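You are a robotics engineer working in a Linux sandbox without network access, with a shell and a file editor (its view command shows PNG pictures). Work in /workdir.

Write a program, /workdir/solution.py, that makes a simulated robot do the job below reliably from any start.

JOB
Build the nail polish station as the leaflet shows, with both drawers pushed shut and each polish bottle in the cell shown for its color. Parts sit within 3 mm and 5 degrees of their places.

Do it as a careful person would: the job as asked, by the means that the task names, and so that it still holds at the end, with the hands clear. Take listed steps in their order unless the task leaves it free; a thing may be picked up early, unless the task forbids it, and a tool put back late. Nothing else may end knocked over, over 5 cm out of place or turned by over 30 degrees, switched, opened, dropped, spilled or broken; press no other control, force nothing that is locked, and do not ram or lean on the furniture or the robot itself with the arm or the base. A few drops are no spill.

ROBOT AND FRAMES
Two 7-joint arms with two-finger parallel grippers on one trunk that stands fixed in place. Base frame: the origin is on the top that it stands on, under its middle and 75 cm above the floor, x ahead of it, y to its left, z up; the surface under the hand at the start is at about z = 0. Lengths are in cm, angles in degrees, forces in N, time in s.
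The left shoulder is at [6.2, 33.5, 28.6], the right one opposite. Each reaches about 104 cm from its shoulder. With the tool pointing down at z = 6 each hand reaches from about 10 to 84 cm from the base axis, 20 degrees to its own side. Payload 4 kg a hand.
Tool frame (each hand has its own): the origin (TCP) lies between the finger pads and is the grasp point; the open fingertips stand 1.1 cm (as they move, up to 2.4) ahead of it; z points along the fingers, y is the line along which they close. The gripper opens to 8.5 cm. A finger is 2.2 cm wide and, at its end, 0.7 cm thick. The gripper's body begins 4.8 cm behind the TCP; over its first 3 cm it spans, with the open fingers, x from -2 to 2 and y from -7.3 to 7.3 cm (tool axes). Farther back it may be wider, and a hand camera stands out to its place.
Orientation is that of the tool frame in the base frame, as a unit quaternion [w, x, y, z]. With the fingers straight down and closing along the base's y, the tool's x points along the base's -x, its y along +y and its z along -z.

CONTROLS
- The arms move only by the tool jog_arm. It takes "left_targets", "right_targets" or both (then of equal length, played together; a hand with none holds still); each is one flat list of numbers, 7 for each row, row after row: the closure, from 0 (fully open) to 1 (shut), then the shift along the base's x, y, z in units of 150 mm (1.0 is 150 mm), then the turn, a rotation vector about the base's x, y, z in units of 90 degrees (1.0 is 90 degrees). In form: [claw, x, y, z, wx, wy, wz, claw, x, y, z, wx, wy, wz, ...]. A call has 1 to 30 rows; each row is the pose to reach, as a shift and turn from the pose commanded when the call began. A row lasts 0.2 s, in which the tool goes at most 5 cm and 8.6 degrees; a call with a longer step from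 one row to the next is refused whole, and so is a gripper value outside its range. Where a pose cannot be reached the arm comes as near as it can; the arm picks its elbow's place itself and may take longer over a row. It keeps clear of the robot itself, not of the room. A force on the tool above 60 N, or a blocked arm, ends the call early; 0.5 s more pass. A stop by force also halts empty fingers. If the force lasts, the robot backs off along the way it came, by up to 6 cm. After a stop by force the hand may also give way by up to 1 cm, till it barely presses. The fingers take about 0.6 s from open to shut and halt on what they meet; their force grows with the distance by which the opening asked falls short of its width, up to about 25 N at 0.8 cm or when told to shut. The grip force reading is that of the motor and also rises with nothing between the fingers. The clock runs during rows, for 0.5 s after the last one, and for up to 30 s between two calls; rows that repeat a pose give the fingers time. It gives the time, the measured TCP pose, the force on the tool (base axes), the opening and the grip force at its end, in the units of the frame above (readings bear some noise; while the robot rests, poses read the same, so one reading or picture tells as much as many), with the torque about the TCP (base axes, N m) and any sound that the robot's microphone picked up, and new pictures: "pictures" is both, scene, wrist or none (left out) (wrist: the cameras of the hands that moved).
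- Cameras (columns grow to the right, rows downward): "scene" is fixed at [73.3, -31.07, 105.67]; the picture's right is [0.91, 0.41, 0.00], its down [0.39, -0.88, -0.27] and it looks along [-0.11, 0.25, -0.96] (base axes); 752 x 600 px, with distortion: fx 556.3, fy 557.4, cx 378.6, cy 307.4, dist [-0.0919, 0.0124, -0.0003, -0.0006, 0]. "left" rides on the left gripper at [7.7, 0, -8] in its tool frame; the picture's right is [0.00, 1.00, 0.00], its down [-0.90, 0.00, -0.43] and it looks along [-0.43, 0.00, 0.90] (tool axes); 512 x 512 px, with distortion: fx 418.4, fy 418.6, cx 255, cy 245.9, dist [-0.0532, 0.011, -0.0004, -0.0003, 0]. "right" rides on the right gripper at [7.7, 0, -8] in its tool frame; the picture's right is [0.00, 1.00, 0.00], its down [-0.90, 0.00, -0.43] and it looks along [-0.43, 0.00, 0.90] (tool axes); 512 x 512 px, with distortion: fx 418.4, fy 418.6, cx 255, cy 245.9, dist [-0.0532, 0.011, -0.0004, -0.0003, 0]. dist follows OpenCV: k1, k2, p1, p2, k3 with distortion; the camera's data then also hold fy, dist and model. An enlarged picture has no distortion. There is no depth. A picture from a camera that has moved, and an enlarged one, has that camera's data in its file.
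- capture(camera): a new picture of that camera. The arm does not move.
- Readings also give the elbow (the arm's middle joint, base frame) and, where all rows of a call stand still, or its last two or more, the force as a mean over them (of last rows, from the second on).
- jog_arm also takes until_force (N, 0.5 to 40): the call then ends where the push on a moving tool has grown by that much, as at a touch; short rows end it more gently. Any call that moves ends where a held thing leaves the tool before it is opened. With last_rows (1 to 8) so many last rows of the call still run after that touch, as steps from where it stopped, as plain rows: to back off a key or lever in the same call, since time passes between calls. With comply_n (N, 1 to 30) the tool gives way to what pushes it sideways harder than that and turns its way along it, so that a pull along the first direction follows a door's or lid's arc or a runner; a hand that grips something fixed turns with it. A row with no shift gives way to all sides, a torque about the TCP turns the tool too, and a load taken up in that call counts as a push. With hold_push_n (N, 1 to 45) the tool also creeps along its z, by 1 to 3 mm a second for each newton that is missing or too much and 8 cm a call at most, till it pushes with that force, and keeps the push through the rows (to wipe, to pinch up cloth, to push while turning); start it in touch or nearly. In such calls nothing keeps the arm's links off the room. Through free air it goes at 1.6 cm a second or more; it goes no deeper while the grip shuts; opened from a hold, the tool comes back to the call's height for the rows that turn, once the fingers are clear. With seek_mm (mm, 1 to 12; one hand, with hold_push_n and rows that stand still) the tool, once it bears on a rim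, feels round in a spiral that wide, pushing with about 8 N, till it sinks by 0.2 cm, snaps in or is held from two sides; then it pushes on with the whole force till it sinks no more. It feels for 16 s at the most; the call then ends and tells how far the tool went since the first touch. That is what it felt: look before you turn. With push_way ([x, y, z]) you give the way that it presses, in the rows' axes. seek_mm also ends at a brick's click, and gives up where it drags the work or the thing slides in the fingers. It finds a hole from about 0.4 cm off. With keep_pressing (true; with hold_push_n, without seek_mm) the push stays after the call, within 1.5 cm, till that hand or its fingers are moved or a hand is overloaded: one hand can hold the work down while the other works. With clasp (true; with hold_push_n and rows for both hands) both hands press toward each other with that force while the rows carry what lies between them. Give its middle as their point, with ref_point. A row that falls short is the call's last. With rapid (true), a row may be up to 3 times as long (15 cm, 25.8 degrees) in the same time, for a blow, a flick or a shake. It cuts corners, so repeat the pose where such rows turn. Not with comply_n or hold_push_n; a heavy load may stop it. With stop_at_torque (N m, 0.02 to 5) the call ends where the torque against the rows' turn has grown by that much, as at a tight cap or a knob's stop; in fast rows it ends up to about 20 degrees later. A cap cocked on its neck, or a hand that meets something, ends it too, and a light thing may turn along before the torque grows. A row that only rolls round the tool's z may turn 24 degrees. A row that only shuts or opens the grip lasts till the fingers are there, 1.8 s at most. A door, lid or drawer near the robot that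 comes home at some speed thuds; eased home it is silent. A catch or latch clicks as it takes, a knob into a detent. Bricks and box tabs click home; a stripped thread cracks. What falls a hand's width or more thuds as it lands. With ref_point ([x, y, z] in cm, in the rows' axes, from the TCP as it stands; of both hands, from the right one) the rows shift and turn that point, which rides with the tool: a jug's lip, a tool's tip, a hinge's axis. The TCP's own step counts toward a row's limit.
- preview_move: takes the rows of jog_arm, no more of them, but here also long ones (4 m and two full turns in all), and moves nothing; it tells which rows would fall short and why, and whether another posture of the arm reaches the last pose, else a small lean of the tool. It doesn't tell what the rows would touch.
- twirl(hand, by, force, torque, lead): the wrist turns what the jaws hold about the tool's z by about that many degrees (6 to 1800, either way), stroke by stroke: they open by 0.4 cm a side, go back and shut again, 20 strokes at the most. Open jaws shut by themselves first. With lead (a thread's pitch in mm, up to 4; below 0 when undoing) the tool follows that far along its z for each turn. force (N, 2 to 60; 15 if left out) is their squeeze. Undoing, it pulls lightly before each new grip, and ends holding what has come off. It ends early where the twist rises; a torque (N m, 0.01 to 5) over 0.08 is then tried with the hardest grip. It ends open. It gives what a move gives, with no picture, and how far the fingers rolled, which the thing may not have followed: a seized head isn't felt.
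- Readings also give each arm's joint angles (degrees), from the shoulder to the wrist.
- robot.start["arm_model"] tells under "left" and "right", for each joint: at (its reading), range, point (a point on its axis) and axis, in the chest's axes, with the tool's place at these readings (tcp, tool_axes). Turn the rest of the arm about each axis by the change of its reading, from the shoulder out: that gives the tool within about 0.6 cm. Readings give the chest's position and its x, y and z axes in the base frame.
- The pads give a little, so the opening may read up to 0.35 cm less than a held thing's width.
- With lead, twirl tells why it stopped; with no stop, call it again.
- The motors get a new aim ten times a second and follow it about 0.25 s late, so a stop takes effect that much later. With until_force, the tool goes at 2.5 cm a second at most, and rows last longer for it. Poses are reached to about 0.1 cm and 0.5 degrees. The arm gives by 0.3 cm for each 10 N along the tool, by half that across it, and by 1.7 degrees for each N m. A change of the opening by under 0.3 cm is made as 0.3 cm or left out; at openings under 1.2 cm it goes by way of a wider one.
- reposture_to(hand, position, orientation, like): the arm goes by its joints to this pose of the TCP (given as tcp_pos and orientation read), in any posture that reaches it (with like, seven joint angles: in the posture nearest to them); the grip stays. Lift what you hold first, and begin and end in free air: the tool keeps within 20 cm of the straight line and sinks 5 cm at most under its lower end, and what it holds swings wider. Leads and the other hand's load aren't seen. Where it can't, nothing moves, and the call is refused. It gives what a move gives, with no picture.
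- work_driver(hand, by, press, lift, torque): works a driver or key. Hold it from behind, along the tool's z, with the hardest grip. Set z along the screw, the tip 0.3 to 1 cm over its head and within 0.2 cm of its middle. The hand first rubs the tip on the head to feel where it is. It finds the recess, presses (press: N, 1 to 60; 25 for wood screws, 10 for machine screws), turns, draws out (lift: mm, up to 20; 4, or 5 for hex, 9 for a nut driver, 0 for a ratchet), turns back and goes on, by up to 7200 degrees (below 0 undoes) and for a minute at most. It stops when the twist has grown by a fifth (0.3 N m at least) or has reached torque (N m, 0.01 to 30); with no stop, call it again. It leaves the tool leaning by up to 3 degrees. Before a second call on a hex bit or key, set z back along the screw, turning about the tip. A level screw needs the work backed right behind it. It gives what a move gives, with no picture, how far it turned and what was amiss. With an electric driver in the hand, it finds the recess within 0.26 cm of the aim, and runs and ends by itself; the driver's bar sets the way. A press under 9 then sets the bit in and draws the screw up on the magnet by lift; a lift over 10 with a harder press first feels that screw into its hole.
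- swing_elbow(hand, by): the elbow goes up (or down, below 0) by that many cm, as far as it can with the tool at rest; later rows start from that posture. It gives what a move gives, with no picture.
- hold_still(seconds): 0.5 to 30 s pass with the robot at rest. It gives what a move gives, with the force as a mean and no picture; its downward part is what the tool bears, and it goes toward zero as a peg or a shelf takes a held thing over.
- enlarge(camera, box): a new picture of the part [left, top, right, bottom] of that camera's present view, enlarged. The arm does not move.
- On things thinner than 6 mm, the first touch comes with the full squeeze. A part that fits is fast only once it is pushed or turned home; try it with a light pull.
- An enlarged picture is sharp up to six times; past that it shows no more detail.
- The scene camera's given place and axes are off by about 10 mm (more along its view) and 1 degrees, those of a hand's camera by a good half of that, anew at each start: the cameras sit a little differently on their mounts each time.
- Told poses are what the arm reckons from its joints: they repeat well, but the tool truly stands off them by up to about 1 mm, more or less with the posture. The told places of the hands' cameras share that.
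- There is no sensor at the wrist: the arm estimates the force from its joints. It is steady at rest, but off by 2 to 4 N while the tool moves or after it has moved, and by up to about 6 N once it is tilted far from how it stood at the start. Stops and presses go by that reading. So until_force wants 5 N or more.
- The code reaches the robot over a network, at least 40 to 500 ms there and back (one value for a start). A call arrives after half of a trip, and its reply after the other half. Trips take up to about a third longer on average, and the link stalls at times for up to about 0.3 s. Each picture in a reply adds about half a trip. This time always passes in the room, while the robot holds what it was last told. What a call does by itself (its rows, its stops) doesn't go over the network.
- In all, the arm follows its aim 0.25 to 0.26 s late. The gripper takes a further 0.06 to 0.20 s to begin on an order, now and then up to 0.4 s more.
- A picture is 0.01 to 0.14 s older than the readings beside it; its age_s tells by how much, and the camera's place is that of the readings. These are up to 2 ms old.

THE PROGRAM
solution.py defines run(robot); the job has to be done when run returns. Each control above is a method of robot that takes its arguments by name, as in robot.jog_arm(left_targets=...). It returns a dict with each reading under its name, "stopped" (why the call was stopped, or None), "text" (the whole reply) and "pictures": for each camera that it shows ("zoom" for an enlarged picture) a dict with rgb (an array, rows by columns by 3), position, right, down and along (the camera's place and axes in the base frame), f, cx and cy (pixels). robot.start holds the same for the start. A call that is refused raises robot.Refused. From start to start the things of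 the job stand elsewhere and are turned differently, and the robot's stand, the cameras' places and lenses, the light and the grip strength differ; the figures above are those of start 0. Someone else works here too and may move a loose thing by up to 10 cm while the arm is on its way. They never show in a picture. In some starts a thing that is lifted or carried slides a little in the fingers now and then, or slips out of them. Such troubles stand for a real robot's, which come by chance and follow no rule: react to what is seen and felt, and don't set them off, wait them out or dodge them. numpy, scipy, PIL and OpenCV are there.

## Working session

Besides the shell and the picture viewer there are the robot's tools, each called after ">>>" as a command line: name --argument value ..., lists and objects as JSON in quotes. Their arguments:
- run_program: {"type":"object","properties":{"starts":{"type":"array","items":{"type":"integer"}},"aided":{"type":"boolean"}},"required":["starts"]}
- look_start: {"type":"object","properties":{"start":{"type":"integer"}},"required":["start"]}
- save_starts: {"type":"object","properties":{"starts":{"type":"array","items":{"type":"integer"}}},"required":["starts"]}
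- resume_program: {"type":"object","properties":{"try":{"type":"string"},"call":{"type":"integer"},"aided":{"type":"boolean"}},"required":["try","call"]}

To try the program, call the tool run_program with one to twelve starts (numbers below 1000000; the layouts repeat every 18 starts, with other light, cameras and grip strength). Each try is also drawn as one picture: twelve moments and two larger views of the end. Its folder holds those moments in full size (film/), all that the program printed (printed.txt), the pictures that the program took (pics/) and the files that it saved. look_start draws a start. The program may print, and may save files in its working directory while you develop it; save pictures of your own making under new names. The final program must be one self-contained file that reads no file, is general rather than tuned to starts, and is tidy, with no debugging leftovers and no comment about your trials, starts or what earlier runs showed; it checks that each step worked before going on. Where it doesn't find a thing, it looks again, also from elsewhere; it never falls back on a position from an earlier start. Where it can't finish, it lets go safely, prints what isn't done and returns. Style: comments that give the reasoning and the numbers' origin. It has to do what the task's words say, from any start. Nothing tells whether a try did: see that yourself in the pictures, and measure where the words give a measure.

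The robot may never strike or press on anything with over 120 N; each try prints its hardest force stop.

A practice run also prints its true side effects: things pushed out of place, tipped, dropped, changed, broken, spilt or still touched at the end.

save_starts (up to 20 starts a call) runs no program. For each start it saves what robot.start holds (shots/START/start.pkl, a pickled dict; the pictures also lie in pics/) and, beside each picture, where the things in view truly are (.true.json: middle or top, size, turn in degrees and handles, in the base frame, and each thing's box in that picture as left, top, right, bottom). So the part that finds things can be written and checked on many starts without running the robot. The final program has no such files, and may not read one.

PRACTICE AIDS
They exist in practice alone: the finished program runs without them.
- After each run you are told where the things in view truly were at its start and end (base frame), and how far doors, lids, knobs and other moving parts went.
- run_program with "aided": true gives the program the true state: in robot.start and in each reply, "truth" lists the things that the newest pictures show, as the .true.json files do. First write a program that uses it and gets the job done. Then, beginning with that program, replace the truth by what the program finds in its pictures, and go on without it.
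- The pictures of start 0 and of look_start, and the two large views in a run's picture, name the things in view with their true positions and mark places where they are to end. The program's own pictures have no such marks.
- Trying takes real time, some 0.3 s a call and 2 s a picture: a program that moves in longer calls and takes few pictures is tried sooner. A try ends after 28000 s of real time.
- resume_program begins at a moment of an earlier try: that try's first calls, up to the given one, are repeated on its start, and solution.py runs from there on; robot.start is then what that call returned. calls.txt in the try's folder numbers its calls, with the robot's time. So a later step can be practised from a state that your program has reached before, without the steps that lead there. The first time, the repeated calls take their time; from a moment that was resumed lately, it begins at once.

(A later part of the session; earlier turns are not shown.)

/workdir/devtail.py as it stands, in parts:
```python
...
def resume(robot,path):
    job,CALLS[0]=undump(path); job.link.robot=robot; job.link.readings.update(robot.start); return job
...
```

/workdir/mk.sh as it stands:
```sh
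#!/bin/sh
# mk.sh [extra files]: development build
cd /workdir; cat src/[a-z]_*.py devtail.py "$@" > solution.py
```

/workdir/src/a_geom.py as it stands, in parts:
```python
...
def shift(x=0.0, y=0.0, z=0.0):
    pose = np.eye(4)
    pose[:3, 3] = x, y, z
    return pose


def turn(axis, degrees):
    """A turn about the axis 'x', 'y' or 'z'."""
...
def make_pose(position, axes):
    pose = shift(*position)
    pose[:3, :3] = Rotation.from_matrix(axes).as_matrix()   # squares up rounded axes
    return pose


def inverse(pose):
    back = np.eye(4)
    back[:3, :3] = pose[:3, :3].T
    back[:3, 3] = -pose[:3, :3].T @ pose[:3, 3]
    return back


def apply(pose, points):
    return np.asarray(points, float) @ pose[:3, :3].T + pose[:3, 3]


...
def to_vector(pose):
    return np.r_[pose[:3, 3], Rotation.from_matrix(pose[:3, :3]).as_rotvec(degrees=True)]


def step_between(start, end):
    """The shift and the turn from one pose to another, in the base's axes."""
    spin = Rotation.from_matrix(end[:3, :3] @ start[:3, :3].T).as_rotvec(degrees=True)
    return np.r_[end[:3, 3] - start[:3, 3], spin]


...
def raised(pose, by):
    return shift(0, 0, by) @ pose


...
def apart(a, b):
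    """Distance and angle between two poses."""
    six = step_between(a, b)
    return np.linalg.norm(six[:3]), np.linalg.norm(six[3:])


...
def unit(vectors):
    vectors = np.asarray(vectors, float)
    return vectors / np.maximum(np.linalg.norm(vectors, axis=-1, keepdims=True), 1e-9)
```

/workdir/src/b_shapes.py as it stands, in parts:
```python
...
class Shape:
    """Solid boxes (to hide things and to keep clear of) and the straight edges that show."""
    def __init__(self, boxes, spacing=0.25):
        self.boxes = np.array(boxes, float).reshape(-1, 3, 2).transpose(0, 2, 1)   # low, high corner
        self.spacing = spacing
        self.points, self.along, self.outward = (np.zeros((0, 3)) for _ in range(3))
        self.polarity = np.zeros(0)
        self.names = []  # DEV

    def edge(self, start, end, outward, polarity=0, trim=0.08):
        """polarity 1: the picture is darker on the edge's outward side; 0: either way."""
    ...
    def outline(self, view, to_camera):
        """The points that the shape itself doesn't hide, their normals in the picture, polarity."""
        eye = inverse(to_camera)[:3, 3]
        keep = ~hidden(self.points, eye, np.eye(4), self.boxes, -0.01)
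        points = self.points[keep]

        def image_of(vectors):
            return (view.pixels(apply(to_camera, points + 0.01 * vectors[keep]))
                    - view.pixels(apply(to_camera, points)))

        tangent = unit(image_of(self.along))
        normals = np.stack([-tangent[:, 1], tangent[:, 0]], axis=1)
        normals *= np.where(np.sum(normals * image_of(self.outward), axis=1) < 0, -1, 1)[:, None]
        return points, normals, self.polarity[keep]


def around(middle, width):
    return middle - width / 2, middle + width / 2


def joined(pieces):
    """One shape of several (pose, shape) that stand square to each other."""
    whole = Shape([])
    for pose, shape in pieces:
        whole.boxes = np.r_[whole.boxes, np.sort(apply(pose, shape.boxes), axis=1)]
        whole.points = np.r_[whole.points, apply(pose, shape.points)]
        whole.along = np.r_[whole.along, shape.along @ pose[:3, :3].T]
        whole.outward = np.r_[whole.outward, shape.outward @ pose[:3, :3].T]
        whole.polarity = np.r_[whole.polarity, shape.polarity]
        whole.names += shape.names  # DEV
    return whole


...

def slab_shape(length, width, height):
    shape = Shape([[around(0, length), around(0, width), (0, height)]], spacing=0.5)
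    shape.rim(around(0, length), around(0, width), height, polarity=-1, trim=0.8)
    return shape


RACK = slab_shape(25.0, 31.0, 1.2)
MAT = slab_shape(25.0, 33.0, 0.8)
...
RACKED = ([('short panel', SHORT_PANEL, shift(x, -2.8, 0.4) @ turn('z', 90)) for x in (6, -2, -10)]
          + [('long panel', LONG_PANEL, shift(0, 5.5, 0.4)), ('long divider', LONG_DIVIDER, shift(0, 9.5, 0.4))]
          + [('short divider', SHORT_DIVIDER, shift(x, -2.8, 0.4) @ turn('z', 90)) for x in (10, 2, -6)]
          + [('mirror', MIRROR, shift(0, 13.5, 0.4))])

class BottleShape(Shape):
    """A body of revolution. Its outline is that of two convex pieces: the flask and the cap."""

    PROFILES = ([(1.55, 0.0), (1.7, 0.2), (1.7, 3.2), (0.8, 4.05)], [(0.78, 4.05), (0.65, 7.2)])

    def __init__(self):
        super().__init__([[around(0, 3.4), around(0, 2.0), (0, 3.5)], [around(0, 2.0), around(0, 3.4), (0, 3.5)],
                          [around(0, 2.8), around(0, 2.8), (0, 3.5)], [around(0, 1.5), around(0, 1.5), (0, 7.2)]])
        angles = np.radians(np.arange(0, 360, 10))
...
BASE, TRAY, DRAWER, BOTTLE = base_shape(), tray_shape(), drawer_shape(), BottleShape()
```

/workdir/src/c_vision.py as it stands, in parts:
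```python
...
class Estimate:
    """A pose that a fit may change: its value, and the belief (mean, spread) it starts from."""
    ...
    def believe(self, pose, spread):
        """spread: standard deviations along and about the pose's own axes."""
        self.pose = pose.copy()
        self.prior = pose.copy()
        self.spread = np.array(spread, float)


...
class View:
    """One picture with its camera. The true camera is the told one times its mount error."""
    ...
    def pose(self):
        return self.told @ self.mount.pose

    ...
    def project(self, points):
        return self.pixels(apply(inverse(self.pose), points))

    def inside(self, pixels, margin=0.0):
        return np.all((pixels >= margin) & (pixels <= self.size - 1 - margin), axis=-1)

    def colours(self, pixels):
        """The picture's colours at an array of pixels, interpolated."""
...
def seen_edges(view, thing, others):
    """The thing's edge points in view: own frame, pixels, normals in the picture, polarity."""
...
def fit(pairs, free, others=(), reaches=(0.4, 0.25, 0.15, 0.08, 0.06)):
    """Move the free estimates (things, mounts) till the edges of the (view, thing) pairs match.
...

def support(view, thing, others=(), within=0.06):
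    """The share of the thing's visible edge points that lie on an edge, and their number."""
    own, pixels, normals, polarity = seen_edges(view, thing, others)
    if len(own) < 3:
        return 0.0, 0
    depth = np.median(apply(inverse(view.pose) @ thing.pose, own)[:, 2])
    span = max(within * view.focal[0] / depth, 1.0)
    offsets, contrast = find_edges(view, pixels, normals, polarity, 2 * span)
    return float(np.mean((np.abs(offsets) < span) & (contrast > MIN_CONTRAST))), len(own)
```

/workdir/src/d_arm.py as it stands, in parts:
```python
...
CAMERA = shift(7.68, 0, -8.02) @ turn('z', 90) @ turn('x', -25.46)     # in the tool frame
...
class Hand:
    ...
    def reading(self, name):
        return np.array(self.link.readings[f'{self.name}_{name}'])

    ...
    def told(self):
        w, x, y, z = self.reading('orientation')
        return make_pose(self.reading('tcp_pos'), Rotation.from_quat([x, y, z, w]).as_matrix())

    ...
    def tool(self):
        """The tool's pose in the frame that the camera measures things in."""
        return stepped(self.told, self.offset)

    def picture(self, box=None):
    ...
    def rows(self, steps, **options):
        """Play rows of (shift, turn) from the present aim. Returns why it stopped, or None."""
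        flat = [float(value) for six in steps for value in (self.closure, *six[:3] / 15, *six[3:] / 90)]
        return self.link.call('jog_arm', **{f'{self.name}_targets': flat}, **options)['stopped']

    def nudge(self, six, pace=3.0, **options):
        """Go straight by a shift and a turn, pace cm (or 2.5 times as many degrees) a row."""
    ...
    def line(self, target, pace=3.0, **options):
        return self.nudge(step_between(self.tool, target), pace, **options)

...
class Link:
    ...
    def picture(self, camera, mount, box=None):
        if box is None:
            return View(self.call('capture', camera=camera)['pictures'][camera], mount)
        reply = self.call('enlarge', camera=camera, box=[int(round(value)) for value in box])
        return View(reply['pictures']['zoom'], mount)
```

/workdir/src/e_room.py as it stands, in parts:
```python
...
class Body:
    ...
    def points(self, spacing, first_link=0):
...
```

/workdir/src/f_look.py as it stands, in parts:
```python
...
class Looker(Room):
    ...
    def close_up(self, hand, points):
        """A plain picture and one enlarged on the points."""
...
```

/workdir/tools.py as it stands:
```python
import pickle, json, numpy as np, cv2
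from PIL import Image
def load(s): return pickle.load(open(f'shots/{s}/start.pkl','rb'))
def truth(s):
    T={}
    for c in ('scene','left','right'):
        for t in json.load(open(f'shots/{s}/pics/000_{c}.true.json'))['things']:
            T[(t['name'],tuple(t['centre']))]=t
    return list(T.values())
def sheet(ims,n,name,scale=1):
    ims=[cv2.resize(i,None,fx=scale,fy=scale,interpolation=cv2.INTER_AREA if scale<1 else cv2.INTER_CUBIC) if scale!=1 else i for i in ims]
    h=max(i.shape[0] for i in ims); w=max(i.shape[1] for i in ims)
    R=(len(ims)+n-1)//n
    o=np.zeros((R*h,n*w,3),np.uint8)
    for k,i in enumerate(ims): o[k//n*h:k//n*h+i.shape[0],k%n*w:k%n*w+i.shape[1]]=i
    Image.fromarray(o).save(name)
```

```bash
cd /workdir; cat > exp.py <<'EOF'
def run(robot):
    job=resume(robot,'/workdir/runs/007_start0/ck_72.pkl'); L,R=job.hands; base=job.base; p=job.plates[0]
    ims=[]
    pts=apply(job.goal,[(x,y,z) for x in(-4.5,-2,2,4.5) for y in(-.5,.5) for z in(1.05,2,4)])
    R.nudge([0,0,5],1)
    c=R.told.copy()
    for m in [(0,0,0),(0,0,-.5),(0,0,0),(0,0,-.5),(.1,0,0),(.1,0,0),(.1,0,0),(-.1,0,0),(-.1,0,0),(0,.1,0),(0,.1,0),(0,-.1,0),(0,-.1,0),(0,0,-.5),(0,0,-.3),(0,0,1),(0,0,-1)]:
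        R.nudge(m,.5); c=shift(*m)@c; print(m,step_between(c,R.told))
    def look():
        V=job.close_up(R,pts)+job.close_up(L,pts)
        for i in range(2):
            p.believe(R.tool@R.in_hand,(.2,.1,.2,1,2,1)); base.believe(base.pose,(.3,.3,.15,.3,.3,1))
            fit([(v,t) for v in V for t in (p,base)],[p,base,V[-1].mount],job.things)
            R.in_hand=inverse(R.tool)@p.pose
        goal=base.pose@shift(0,.15,.8)@turn('z',90); goal=min([goal,goal@turn('z',180)],key=lambda G:apart(G,p.pose)[1])
        return goal,V
    for off in [(0,.2),(.2,0),(-.2,-.2)]:
        goal,V=look()
        R.line(raised(goal@shift(*off),1.25)@inverse(R.in_hand),1)
        goal,V=look(); o=to_vector(inverse(goal)@p.pose); b0=base.pose.copy(); print(to_vector(R.in_hand)); t0=job.link.readings['time_s']
        s=R.rows([np.zeros(6)]*2,hold_push_n=10,seek_mm=4); z=to_vector(inverse(goal)@R.tool@R.in_hand); f=R.reading('wrist_force')
        print(job.link.readings['text'][:330].replace('\n','|'),job.link.readings['time_s']-t0)
        R.line(raised(goal,1.5)@inverse(R.in_hand),1)
        goal,V=look()
        print(off,o,z,f,'base',to_vector(inverse(b0)@base.pose)[[0,1,5]])
EOF
./mk.sh exp.py
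```

```text
(no output)
```

>>> resume_program --try "007_start0" --call 72

```text
start 0: the program ran to its end; ended at 173 s after 63 calls; force stops 0; side effects: side panel is still touched; picture: runs/009_start0/film.png
truly, at the start (base frame, cm): station base middle [51.5, -2.4, 0.9], turned -82.0 degrees; short panel middle [51.8, -43.0, 3.1], turned 90.0 degrees; short panel middle [51.8, -35.0, 3.1], turned 90.0 degrees; short panel middle [51.8, -27.0, 3.1], turned 90.0 degrees; long panel middle [43.5, -33.0, 3.1], turned 90.0 degrees; bamboo tray middle [38.2, 23.0, 2.8], turned 90.0 degrees; small drawer middle [51.7, 17.0, 2.7], turned 90.0 degrees; small drawer middle [53.0, 36.7, 2.6], turned 6.0 degrees; long divider middle [39.5, -33.0, 1.9], turned 90.0 degrees; short divider middle [51.8, -39.0, 1.9], turned 90.0 degrees; short divider middle [51.8, -31.0, 1.9], turned 90.0 degrees; short divider middle [51.8, -23.0, 1.9], turned 90.0 degrees; polish bottle middle [61.1, -27.3, 4.8], turned -125.0 degrees; polish bottle middle [61.5, 32.0, 4.4], turned 90.0 degrees; polish bottle middle [61.5, 20.0, 4.4], turned 90.0 degrees; polish bottle middle [52.8, -49.7, 3.6], turned -80.0 degrees
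truly, at the end (base frame, cm): station base middle [51.5, -2.4, 0.9], turned -82.0 degrees; short panel middle [51.8, -43.0, 3.1], turned 90.0 degrees; short panel middle [51.8, -35.0, 3.1], turned 90.0 degrees; short panel middle [51.6, -2.5, 5.2], turned 98.0 degrees; long panel middle [43.5, -33.0, 3.1], turned 90.0 degrees; bamboo tray middle [38.2, 23.0, 2.8], turned 90.0 degrees; small drawer middle [51.7, 17.0, 2.7], turned 90.0 degrees; small drawer middle [53.0, 36.7, 2.6], turned 6.0 degrees; long divider middle [39.5, -33.0, 1.9], turned 90.0 degrees; short divider middle [51.8, -39.0, 1.9], turned 90.0 degrees; short divider middle [51.8, -31.0, 1.9], turned 90.0 degrees; short divider middle [51.8, -23.0, 1.9], turned 90.0 degrees; polish bottle middle [61.1, -27.3, 4.8], turned -125.0 degrees; polish bottle middle [61.5, 32.0, 4.4], turned 90.0 degrees; polish bottle middle [61.5, 20.0, 4.4], turned 90.0 degrees; polish bottle middle [52.8, -49.7, 3.6], turned -80.0 degrees
(0, 0, 0) [ 0.01  0.   -0.05 -0.01  0.11  0.  ]
(0, 0, -0.5) [ 0.03 -0.01  0.    0.    0.    0.  ]
(0, 0, 0) [ 0.03 -0.01 -0.01  0.    0.    0.  ]
(0, 0, -0.5) [0.08 0.03 0.01 0.   0.   0.  ]
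(0.1, 0, 0) [-0.   -0.07 -0.02  0.    0.    0.  ]
(0.1, 0, 0) [-0.02 -0.04 -0.04  0.    0.    0.  ]
(0.1, 0, 0) [-0.01  0.03 -0.05  0.    0.    0.  ]
(-0.1, 0, 0) [ 0.09  0.03 -0.04  0.    0.    0.  ]
(-0.1, 0, 0) [ 0.07 -0.05 -0.04  0.    0.    0.  ]
(0, 0.1, 0) [ 0.07 -0.02 -0.04  0.    0.    0.  ]
(0, 0.1, 0) [ 0.01 -0.03 -0.06  0.    0.    0.  ]
(0, -0.1, 0) [ 0.05 -0.05 -0.07  0.    0.    0.  ]
(0, -0.1, 0) [ 0.1  -0.03  0.02  0.    0.    0.  ]
(0, 0, -0.5) [ 0.04 -0.07 -0.01  0.    0.    0.  ]
(0, 0, -0.3) [ 0.05 -0.02 -0.07 -0.01  0.11  0.  ]
(0, 0, 1) [ 0.06 -0.03  0.    0.    0.    0.  ]
(0, 0, -1) [ 0.04 -0.04 -0.03 -0.01  0.11  0.  ]
[  -0.06   -0.01    6.19 -179.96   -0.84   -0.69]
time_s: 144.1|left_tcp_pos: [49.02, 12.61, 22.28]|left_orientation: [0.195, 0.621, 0.741, -0.165]|left_wrist_force: [-0.8, -2.0, 1.3]|left_mean force: [-0.89, -1.88, 1.36]|left_torque: [0.2, -0.18, 0.15]|left_finger_gap: 8.52|left_grasp_force: 0.1|left_joint angles: [4.5, 21.6, -3.8, 104.6, -35.8, 50.1, -85.5]|left_elbow: [21.5, 4.099999999999994
(0, 0.2) [-0.02  0.15  1.45 -0.37  0.3   0.12] [-0.02  0.02 -0.22 -0.49  0.2  -0.34] [-0.9  0.8  1.2] base [-0.01  0.02 -0.01]
[  -0.     -0.05    5.97 -179.48   -0.99   -0.1 ]
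time_s: 158.2|left_tcp_pos: [49.02, 12.61, 22.28]|left_orientation: [0.195, 0.621, 0.741, -0.165]|left_wrist_force: [-0.9, -2.0, 1.2]|left_mean force: [-0.89, -1.96, 1.27]|left_torque: [0.19, -0.18, 0.15]|left_finger_gap: 8.52|left_grasp_force: 0.0|left_joint angles: [4.5, 21.6, -3.8, 104.6, -35.8, 50.1, -85.5]|left_elbow: [21.5 9.899999999999977
(0.2, 0) [ 0.25  0.09  1.23  0.53 -0.38 -0.43] [-0.03  0.07 -0.24  0.58  0.31 -0.32] [-0.1 -1.1  0.9] base [0.   0.01 0.03]
[  0.01   0.11   5.77 179.08  -0.25   0.13]
time_s: 170.5|left_tcp_pos: [49.02, 12.61, 22.28]|left_orientation: [0.195, 0.621, 0.741, -0.165]|left_wrist_force: [-1.0, -1.9, 1.4]|left_mean force: [-0.98, -1.92, 1.37]|left_torque: [0.2, -0.19, 0.16]|left_finger_gap: 8.52|left_grasp_force: 0.0|left_joint angles: [4.5, 21.6, -3.8, 104.6, -35.8, 50.1, -85.5]|left_elbow: [21.5, 8.099999999999994
(-0.2, -0.2) [-0.22 -0.25  1.22 -0.81  0.38  0.46] [-0.   -0.14 -0.18 -0.58  0.36  0.  ] [-1.4  0.3  1.3] base [-0.02  0.   -0.  ]
```

```bash
cd /workdir; ls runs/008_start0/pics | head -8; python - <<'EOF'
from dev import *
import glob
F=sorted(glob.glob('runs/008_start0/pics/*_right.png'))
print(len(F)); ims=[]
for f in F[:24]:
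    im=np.array(Image.open(f))[:,:,:3]; c=cv2.resize(im[100:340,215:295],None,fx=2,fy=2,interpolation=cv2.INTER_CUBIC); cv2.line(c,(78,0),(78,480),(0,255,255),1); ims.append(c)
sheet(ims,12,'v/a.png')
EOF
```

```text
091_zoom.json
091_zoom.png
098_right.json
098_right.png
099_zoom.json
099_zoom.png
101_left.json
101_left.png
33
```

View /workdir/v/a.png

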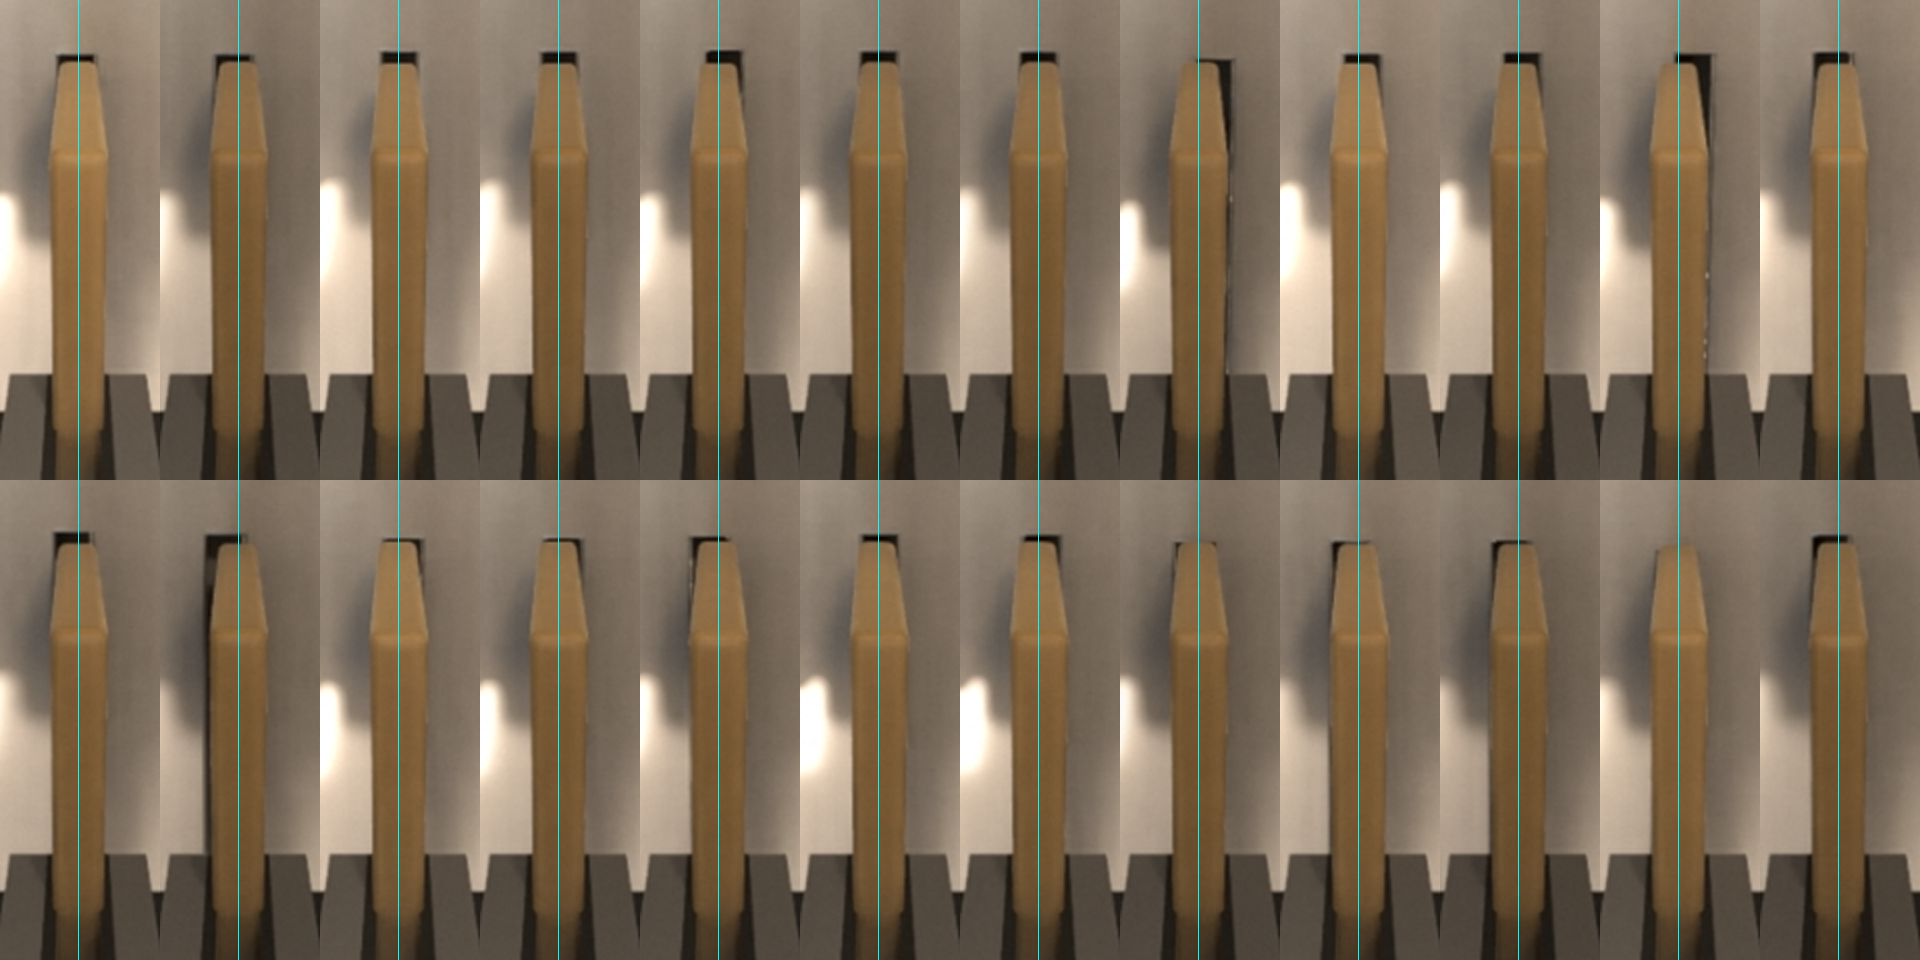

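```bash
cd /workdir; cat runs/008_start0/pics/098_right.json; echo; cat runs/008_start0/pics/099_zoom.json; python - <<'EOF'
from dev import *
import glob
F=sorted(glob.glob('runs/008_start0/pics/*_right.json'))
for f in F[:12]:
    d=json.load(open(f)); T=make_pose(d['position'],np.stack([d['right'],d['down'],d['along']],1))@inverse(CAMERA)
    if f==F[0]: T0=T
    print(to_vector(inverse(T0)@T))
EOF
```

```text
{"position": [44.16, -3.58, 16.39], "right": [-0.1473, 0.989, 0.0086], "down": [0.8956, 0.1297, 0.4255], "along": [0.4197, 0.0704, -0.9049], "f": 418.4, "cx": 255.0, "cy": 245.9, "fy": 418.6, "dist": [-0.0532, 0.011, -0.0004, -0.0003, 0], "model": "radial", "age_s": 0.109}
{"position": [44.15, -3.59, 16.37], "right": [-0.1473, 0.989, 0.0085], "down": [0.8957, 0.1298, 0.4252], "along": [0.4195, 0.0702, -0.905], "f": 642.8, "cx": 258.1, "cy": 230.2, "age_s": 0.1}[0. 0. 0. 0. 0. 0.]
[ 0.042  0.085 -0.177  0.01   0.018 -0.511]
[ 0.068  0.049 -0.595  0.547 -0.115 -0.43 ]
[ 0.08   0.038 -0.564  0.551 -0.109 -0.42 ]
[-0.069 -0.028 -0.22   0.706  0.38  -0.426]
[-0.011  0.036 -0.313  0.265  0.051 -0.546]
[-0.011  0.046 -0.292  0.259  0.061 -0.545]
[ 0.01  -0.193  0.157  0.907  0.437 -0.025]
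[ 0.078 -0.027 -0.313  0.649 -0.471  0.004]
[ 0.077 -0.026 -0.314  0.65  -0.479 -0.009]
[-0.031 -0.24   0.207  0.3    0.148 -0.556]
[ 0.013  0.03  -0.09  -0.307 -0.218 -0.532]
```

```bash
cd /workdir
cat > t9.py <<'EOF'
from dev import *
SM=pickle.load(open('scene_mounts.pkl','rb'))
rows={}
def tp(t): return shift(t['centre'][0],t['centre'][1],t['foot_top_z'][0])@turn('z',t['yaw'])
ims=[]
for s in SM:
    L=pickle.load(open(f'runs/006_start{s}/log.pkl','rb')); v=View(L[0]['pic'],Estimate(SM[s][0],[1]*6)); rack=SM[s][1]
    lg=np.log(v.smooth+4); green=lg[...,1]-(lg[...,0]+lg[...,2])/2
    sel=green>np.percentile(green,85); ref=np.median(lg[sel],axis=0)
    def add(n,P):
        c=np.log(v.colours(v.project(np.array(P,float)))+4)-ref
        rows.setdefault(n,[]).append(np.c_[c[:,0]-c[:,1],c[:,2]-c[:,1],c.mean(1)])
    G=lambda xs,ys,z:[(x,y,z) for x in xs for y in ys]
    for t in truth(s):
        T=tp(t)
        if t['tilt']>3: continue
        if t['name']=='station base': add('base',apply(T,G([-6,-3,3,6],[-5,-2,1,4],1.8)))
        if t['name']=='bamboo tray': add('traytop',apply(T,G([-9,9],[-4,-2,1,4],4))); add('trayin',apply(T,G([-6,-3,3,6],[-3,-1,1],4)))
        if t['name']=='small drawer': add('drawerin',apply(T,G([-3,-1,1,3],[-3,0,3,4.5],3.8)))
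    add('rack',apply(rack,G([-11,-8,8,11],[-9,14.5],1.2)));add('floor',apply(rack,G([-11,10,30,50],[-35,-45],0)))
    add('table',apply(rack,G([-18,-24],[10,13],0)+G([15,70,66],[10,14],0)+G([20,30],[17],0)))
    add('towel',apply(rack,G([-22,-20,-18],[29,31,33],6)))
    c=lg-ref; f=np.stack([c[...,0]-c[...,1],c[...,2]-c[...,1],c.mean(2)],-1)
    if s in(0,5,13,15): ims.append(np.clip(np.stack([128+f[...,0]*400,128+f[...,2]*200,128+f[...,1]*400],-1),0,255).astype(np.uint8))
for n,r in rows.items():
    a=np.concatenate(r); print(n,np.percentile(a,10,axis=0).round(2),np.median(a,0).round(2),np.percentile(a,90,axis=0).round(2))
sheet(ims,2,'v/a.png')
EOF
python t9.py
```

```text
base [-0.05  0.05  0.39] [0.01 0.08 0.46] [0.07 0.13 0.49]
traytop [ 0.2  -0.38 -0.07] [ 0.24 -0.33  0.07] [ 0.29 -0.25  0.14]
trayin [ 0.23 -0.43 -0.52] [ 0.29 -0.34 -0.19] [ 0.34 -0.29 -0.03]
drawerin [-0.01  0.05 -0.02] [0.03 0.08 0.15] [0.08 0.13 0.34]
rack [-0.06  0.13 -0.58] [-0.01  0.15 -0.44] [ 0.02  0.21 -0.33]
floor [ 0.15 -0.09 -0.69] [ 0.22 -0.04 -0.47] [ 0.27  0.03 -0.24]
table [-0.09 -0.35 -0.25] [-0.05  0.04  0.13] [0.29 0.09 0.23]
towel [ 0.48 -0.48 -0.67] [ 0.52 -0.43 -0.26] [ 0.59 -0.29 -0.17]
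```

View /workdir/v/a.png

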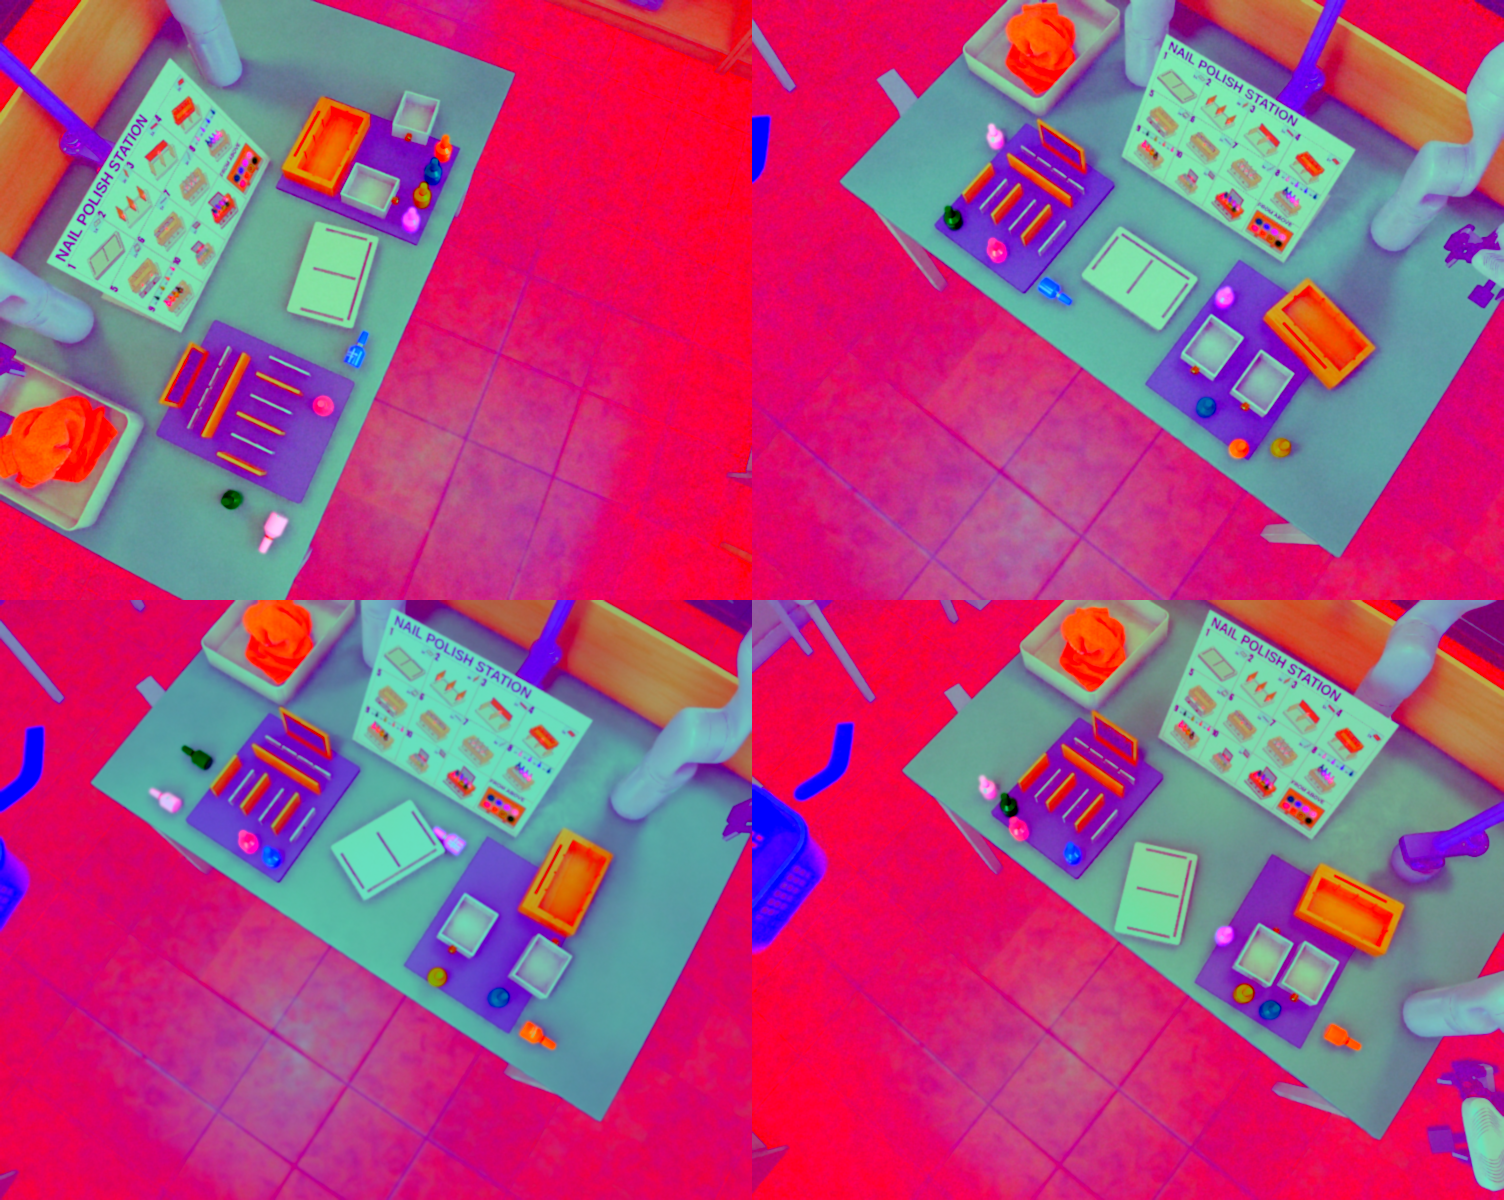

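```bash
cd /workdir; python - <<'EOF'
p='src/b_shapes.py'; s=open(p).read()
s=s.replace('''class BottleShape(Shape):''','''def leaflet_shape():
    """A sheet of 42.3 x 29 that leans back at 56 degrees, with the room behind it for its stand."""
    foot, head = np.array([0, 0, 1.0]), np.array([0, 16.2, 25.0])
    shape = Shape([[around(0, 42.3), (head[1] * k / 12, 18), (0, 3 + 2 * k)] for k in range(12)], spacing=0.7)
    half = np.array([21.15, 0, 0])
    shape.edge(foot - half, foot + half, (0, -1, 0), 1)
    shape.edge(head - half, head + half, (0, 1, 0), 1)
    for side in (-half, half):
        shape.edge(foot + side, head + side, unit(side), 1)
    shape.screens = shape.boxes[:0]     # the boxes enclose the sheet, yet don't hide it
    return shape


LEAFLET = leaflet_shape()
BASKET = slab_shape(21.5, 28.5, 11.5, polarity=1, corner=3.0)


class BottleShape(Shape):''')
s=s.replace('''def slab_shape(length, width, height):''','''def slab_shape(length, width, height, polarity=-1, corner=0.8):''').replace("height, polarity=-1, trim=0.8)","height, polarity=polarity, trim=corner)")
s=s.replace('''        self.spacing = spacing
''','''        self.screens = self.boxes
        self.spacing = spacing
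''').replace("np.eye(4), self.boxes, -0.01)","np.eye(4), self.screens, -0.01)")
s=s.replace('''        whole.names += shape.names  # DEV
''','''        whole.names += shape.names  # DEV
    whole.screens = whole.boxes
''')
s=s.replace('''def leaflet_shape():''','''FULL_RACK = joined([(np.eye(4), RACK)] + [(pose, shape) for _, shape, pose in RACKED])


def leaflet_shape():''').replace("0.4))])\n\n\nFULL_RACK","0.4))])\nFULL_RACK")
open(p,'w').write(s)
p='src/c_vision.py'; s=open(p).read()
s=s.replace('''def support(view''','''def moves(**ranges):
    """All combinations of small moves, given as x=(limit, step) and so on; rx, ry, rz are turns."""
    lines = [np.arange(-round(ranges[key][0] / ranges[key][1]), round(ranges[key][0] / ranges[key][1]) + 1)
             * ranges[key][1] if key in ranges else [0.0] for key in ('x', 'y', 'z', 'rx', 'ry', 'rz')]
    grid = np.array(list(itertools.product(*lines)))
    poses = np.tile(np.eye(4), (len(grid), 1, 1))
    poses[:, :3, 3] = grid[:, :3]
    poses[:, :3, :3] = Rotation.from_rotvec(grid[:, 3:], degrees=True).as_matrix()
    return poses


def search(views, thing, tries, blur, others=()):
    """Put the thing at the best of its pose times each of the tries; blur is their spacing in cm.

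    A fit only finds edges near where it starts, and thin parts have a wrong edge close by.
    """
    total = np.zeros(len(tries))
    for view in views:
        own, _, normals, polarity = seen_edges(view, thing, others)
        if len(own) < 3:
            continue
        some = slice(None, None, len(own) // 120 + 1)
        to_camera = inverse(view.pose) @ thing.pose @ tries
        local = own[some] @ to_camera[:, :3, :3].transpose(0, 2, 1) + to_camera[:, None, :3, 3]
        pixels = view.pixels(local)
        span = normals[some] * max(1.0, 0.7 * blur * view.focal[0] / np.median(local[..., 2]))
        step = view.colours(pixels + span) - view.colours(pixels - span)
        contrast = np.linalg.norm(step, axis=2) / np.sqrt(3)
        contrast = contrast / (contrast + 12) * np.where(step.mean(axis=2) * polarity[some] > 0, -0.3, 1)
        total += np.sum(contrast * view.inside(pixels), axis=1)
    # Of tries that do equally well, the smallest wins.
    size = np.linalg.norm(tries[:, :3, 3], axis=1) + 5 * np.linalg.norm(tries[:, :3, :3] - np.eye(3), axis=(1, 2))
    thing.pose = thing.pose @ tries[np.argmax(total - 0.03 * np.abs(total).max() * size / (size.max() + 1e-9))]


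def support(view''')
open(p,'w').write(s)
EOF
cat > src/g_find.py <<'EOF'
# --------------------------------------------------------------------------
# Finding things anywhere in a picture.
# --------------------------------------------------------------------------

def sweep(view, shape, heights, cell, lift=0.0, count=6):
    """The upright poses, lift above the table, at which the shape's level edges fit best.

    The picture is laid flat at each of the edges' heights and turned step by step. The edges
    then run along rows and columns, and a correlation scores all places at once.
    """
    half = int(85 / cell)
    grid = np.stack(np.meshgrid(*[np.arange(-half, half + 1) * cell] * 2), axis=-1)
    size = int(np.abs(shape.points[:, :2]).max() / cell) + 1
    best = []
    for yaw in np.arange(0, 90, 3):
        frame = shift(50, 0, lift) @ turn('z', yaw)
        scores = np.zeros((4,) + grid.shape[:2], np.float32)
        for height in heights:
            pixels = view.project(apply(frame, np.dstack([grid, np.full(grid.shape[:2], height)])))
            flat = np.log(view.colours(pixels) + 8)
            steps = [np.roll(flat, -1, axis) - np.roll(flat, 1, axis) for axis in (1, 0)]
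            seen = view.inside(pixels, 3)
            rise = [np.tanh(step.mean(axis=2) / 0.2) * seen for step in steps]
            change = [np.tanh(np.linalg.norm(step, axis=2) / 0.4) * seen for step in steps]
            level = (shape.along[:, 2] == 0) & (np.abs(shape.points[:, 2] - height) < 0.01)
            for quarter in range(4):
                spin = turn('z', 90 * quarter)
                spots = np.round(apply(spin, shape.points[level])[:, 1::-1] / cell).astype(int) + size
                outward, polarity = apply(spin, shape.outward[level]).round(), shape.polarity[level]
                # An edge of known sense scores by its sign; any other by running the right way.
                for channel, weights in ((rise[0], -outward[:, 0] * polarity), (rise[1], -outward[:, 1] * polarity),
                                         (change[0] - change[1], np.where(outward[:, 0], 1, -1) * (polarity == 0))):
                    if np.any(weights):
                        kernel = np.zeros((2 * size + 1,) * 2, np.float32)
                        np.add.at(kernel, tuple(spots.T), weights)
                        scores[quarter] += cv2.filter2D(channel, -1, kernel, borderType=cv2.BORDER_CONSTANT)
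        for quarter, score in enumerate(scores):
            for _ in range(3):
                _, peak, _, (column, row) = cv2.minMaxLoc(score)
                best.append((peak, frame @ shift(*grid[row, column]) @ turn('z', 90 * quarter)))
                cv2.circle(score, (column, row), int(4 / cell), 0, -1)
    poses = []
    for _, pose in sorted(best, key=lambda entry: -entry[0]):
        if len(poses) < count and all(np.any(np.array(apart(pose, kept)) > (3, 20)) for kept in poses):
            poses.append(pose)
            SC.append(_)  # DEV
    return poses


SC = []  # DEV
EOF
cat > t10.py <<'EOF'
from dev import *
import time
SM=pickle.load(open('scene_mounts.pkl','rb'))
def tp(t): return shift(t['centre'][0],t['centre'][1],t['foot_top_z'][0])@turn('z',t['yaw'])
ims=[]
for s in SM:
    L=pickle.load(open(f'runs/006_start{s}/log.pkl','rb')); v=View(L[0]['pic'],Estimate(SM[s][0],[1]*6)); rack=SM[s][1]; v0=View(L[0]['pic'],Estimate(np.eye(4),[1]*6))
    out=[]; t0=time.time(); im=v.rgb.copy()
    for n,vv,sh,hs,cell,lift in(('station base',v0,BASE,[1.8],.4,0),('bamboo tray',v,TRAY,[4],.4,.6),('small drawer',v,DRAWER,[3.8],.3,.6),('rack',v,MAT,[.8],.7,.2),('leaf',v,LEAFLET,[1,25],1.,0),('basket',v,BASKET,[11.5],.7,0)):
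        SC.clear(); P=sweep(vv,sh,hs,cell,lift); T=[tp(t) for t in truth(s) if t['name']==n] or [rack]
        ok=['*' if any(apart(p,t)[0]<3.5 and (apart(p,t)[1]<8) for t in T) else '+' if any(apart(p,t)[0]<3.5 for t in T) else '' for p in P]
        out.append(n[-4:]+':'+' '.join('%d%s'%(a,b) for a,b in zip(SC,ok)))
        if n in('leaf','basket','rack'):
            for p in P[:1 if n!='rack' else 4]:
                for q in v.project(apply(p,sh.points)): cv2.circle(im,(int(q[0]),int(q[1])),2,(255,0,0),-1)
    print(s,' | '.join(out),round(time.time()-t0)); ims.append(im)
sheet(ims,4,'v/a.png',.6)
EOF
python t10.py
```

```text
0 base:550* 426+ 317 303 252 250 | tray:491* 346+ 268 224 211 205 | awer:217* 217+ 153* 153+ 105 105 | rack:193* 193+ 170 170 151 151 | leaf:98 92 90 85 85 85 | sket:157 157 147 147 132 132 17
1 base:626* 482+ 324 320 271 256 | tray:446* 354+ 243 228 212 203 | awer:207* 207+ 201* 201+ 114+ 114+ | rack:203 203 171* 171+ 149 149 | leaf:97 93 92 80 79 77 | sket:149 149 135 135 130 130 16
4 base:617* 480+ 308 291 251 250 | tray:474* 317+ 225 223 217 213 | awer:227+ 227* 145+ 145* 107 107 | rack:191* 191+ 161 161 137 137 | leaf:100 95 92 84 84 80 | sket:139 139 134 134 124 124 17
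5 base:604* 470+ 315 265 261 258 | tray:504* 374+ 236 227 225 221 | awer:238* 238+ 230* 230+ 119+ 119+ | rack:197* 197+ 167 167 162 162 | leaf:109 103 100 87 85 83 | sket:135 135 130 130 127 127 18
6 base:613* 473+ 293 275 253+ 249 | tray:483* 366+ 230 223 210 206 | awer:220* 220+ 201* 201+ 103 103 | rack:202* 202+ 174 174 151 151 | leaf:101 99 93 92 91 90 | sket:145 145 134 134 130 130 17
10 base:580 448 296 275 250 243+ | tray:476* 366+ 253 227 223 218 | awer:210* 210+ 196* 196+ 102+ 102+ | rack:186* 186+ 173 173 138 138 | leaf:101 95 91 87 86 85 | sket:142 142 141 141 141 141 17
11 base:622* 478+ 322 304 270 255 | tray:492* 385+ 244 243 230 230 | awer:249* 249+ 239* 239+ 141 141 | rack:206 206 192* 192+ 154 154 | leaf:86 86 85 85 81 81 | sket:144 144 144 144 138 138 17
13 base:581* 438+ 299 293 249+ 248 | tray:466* 403+ 274 246 229 219 | awer:208* 208+ 208+ 208* 106 106 | rack:199* 199+ 163 163 146 146 | leaf:108 98 98 82 81 78 | sket:141 141 141 141 136 136 18
15 base:615* 469+ 299 289 257 247 | tray:471* 351+ 239 220 217 206 | awer:223+ 223* 197* 197+ 159+ 159+ | rack:204* 204+ 187 187 141 141 | leaf:113 105 102 86 83 81 | sket:144 144 140 140 139 139 17
17 base:527* 397+ 332 293 286 261 | tray:487* 369+ 239 230 227 209 | awer:229* 229+ 141* 141+ 116+ 116+ | rack:203* 203+ 190 190 149 149 | leaf:84 80 80 78 77 77+ | sket:138 138 135 135 133 133 17
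```

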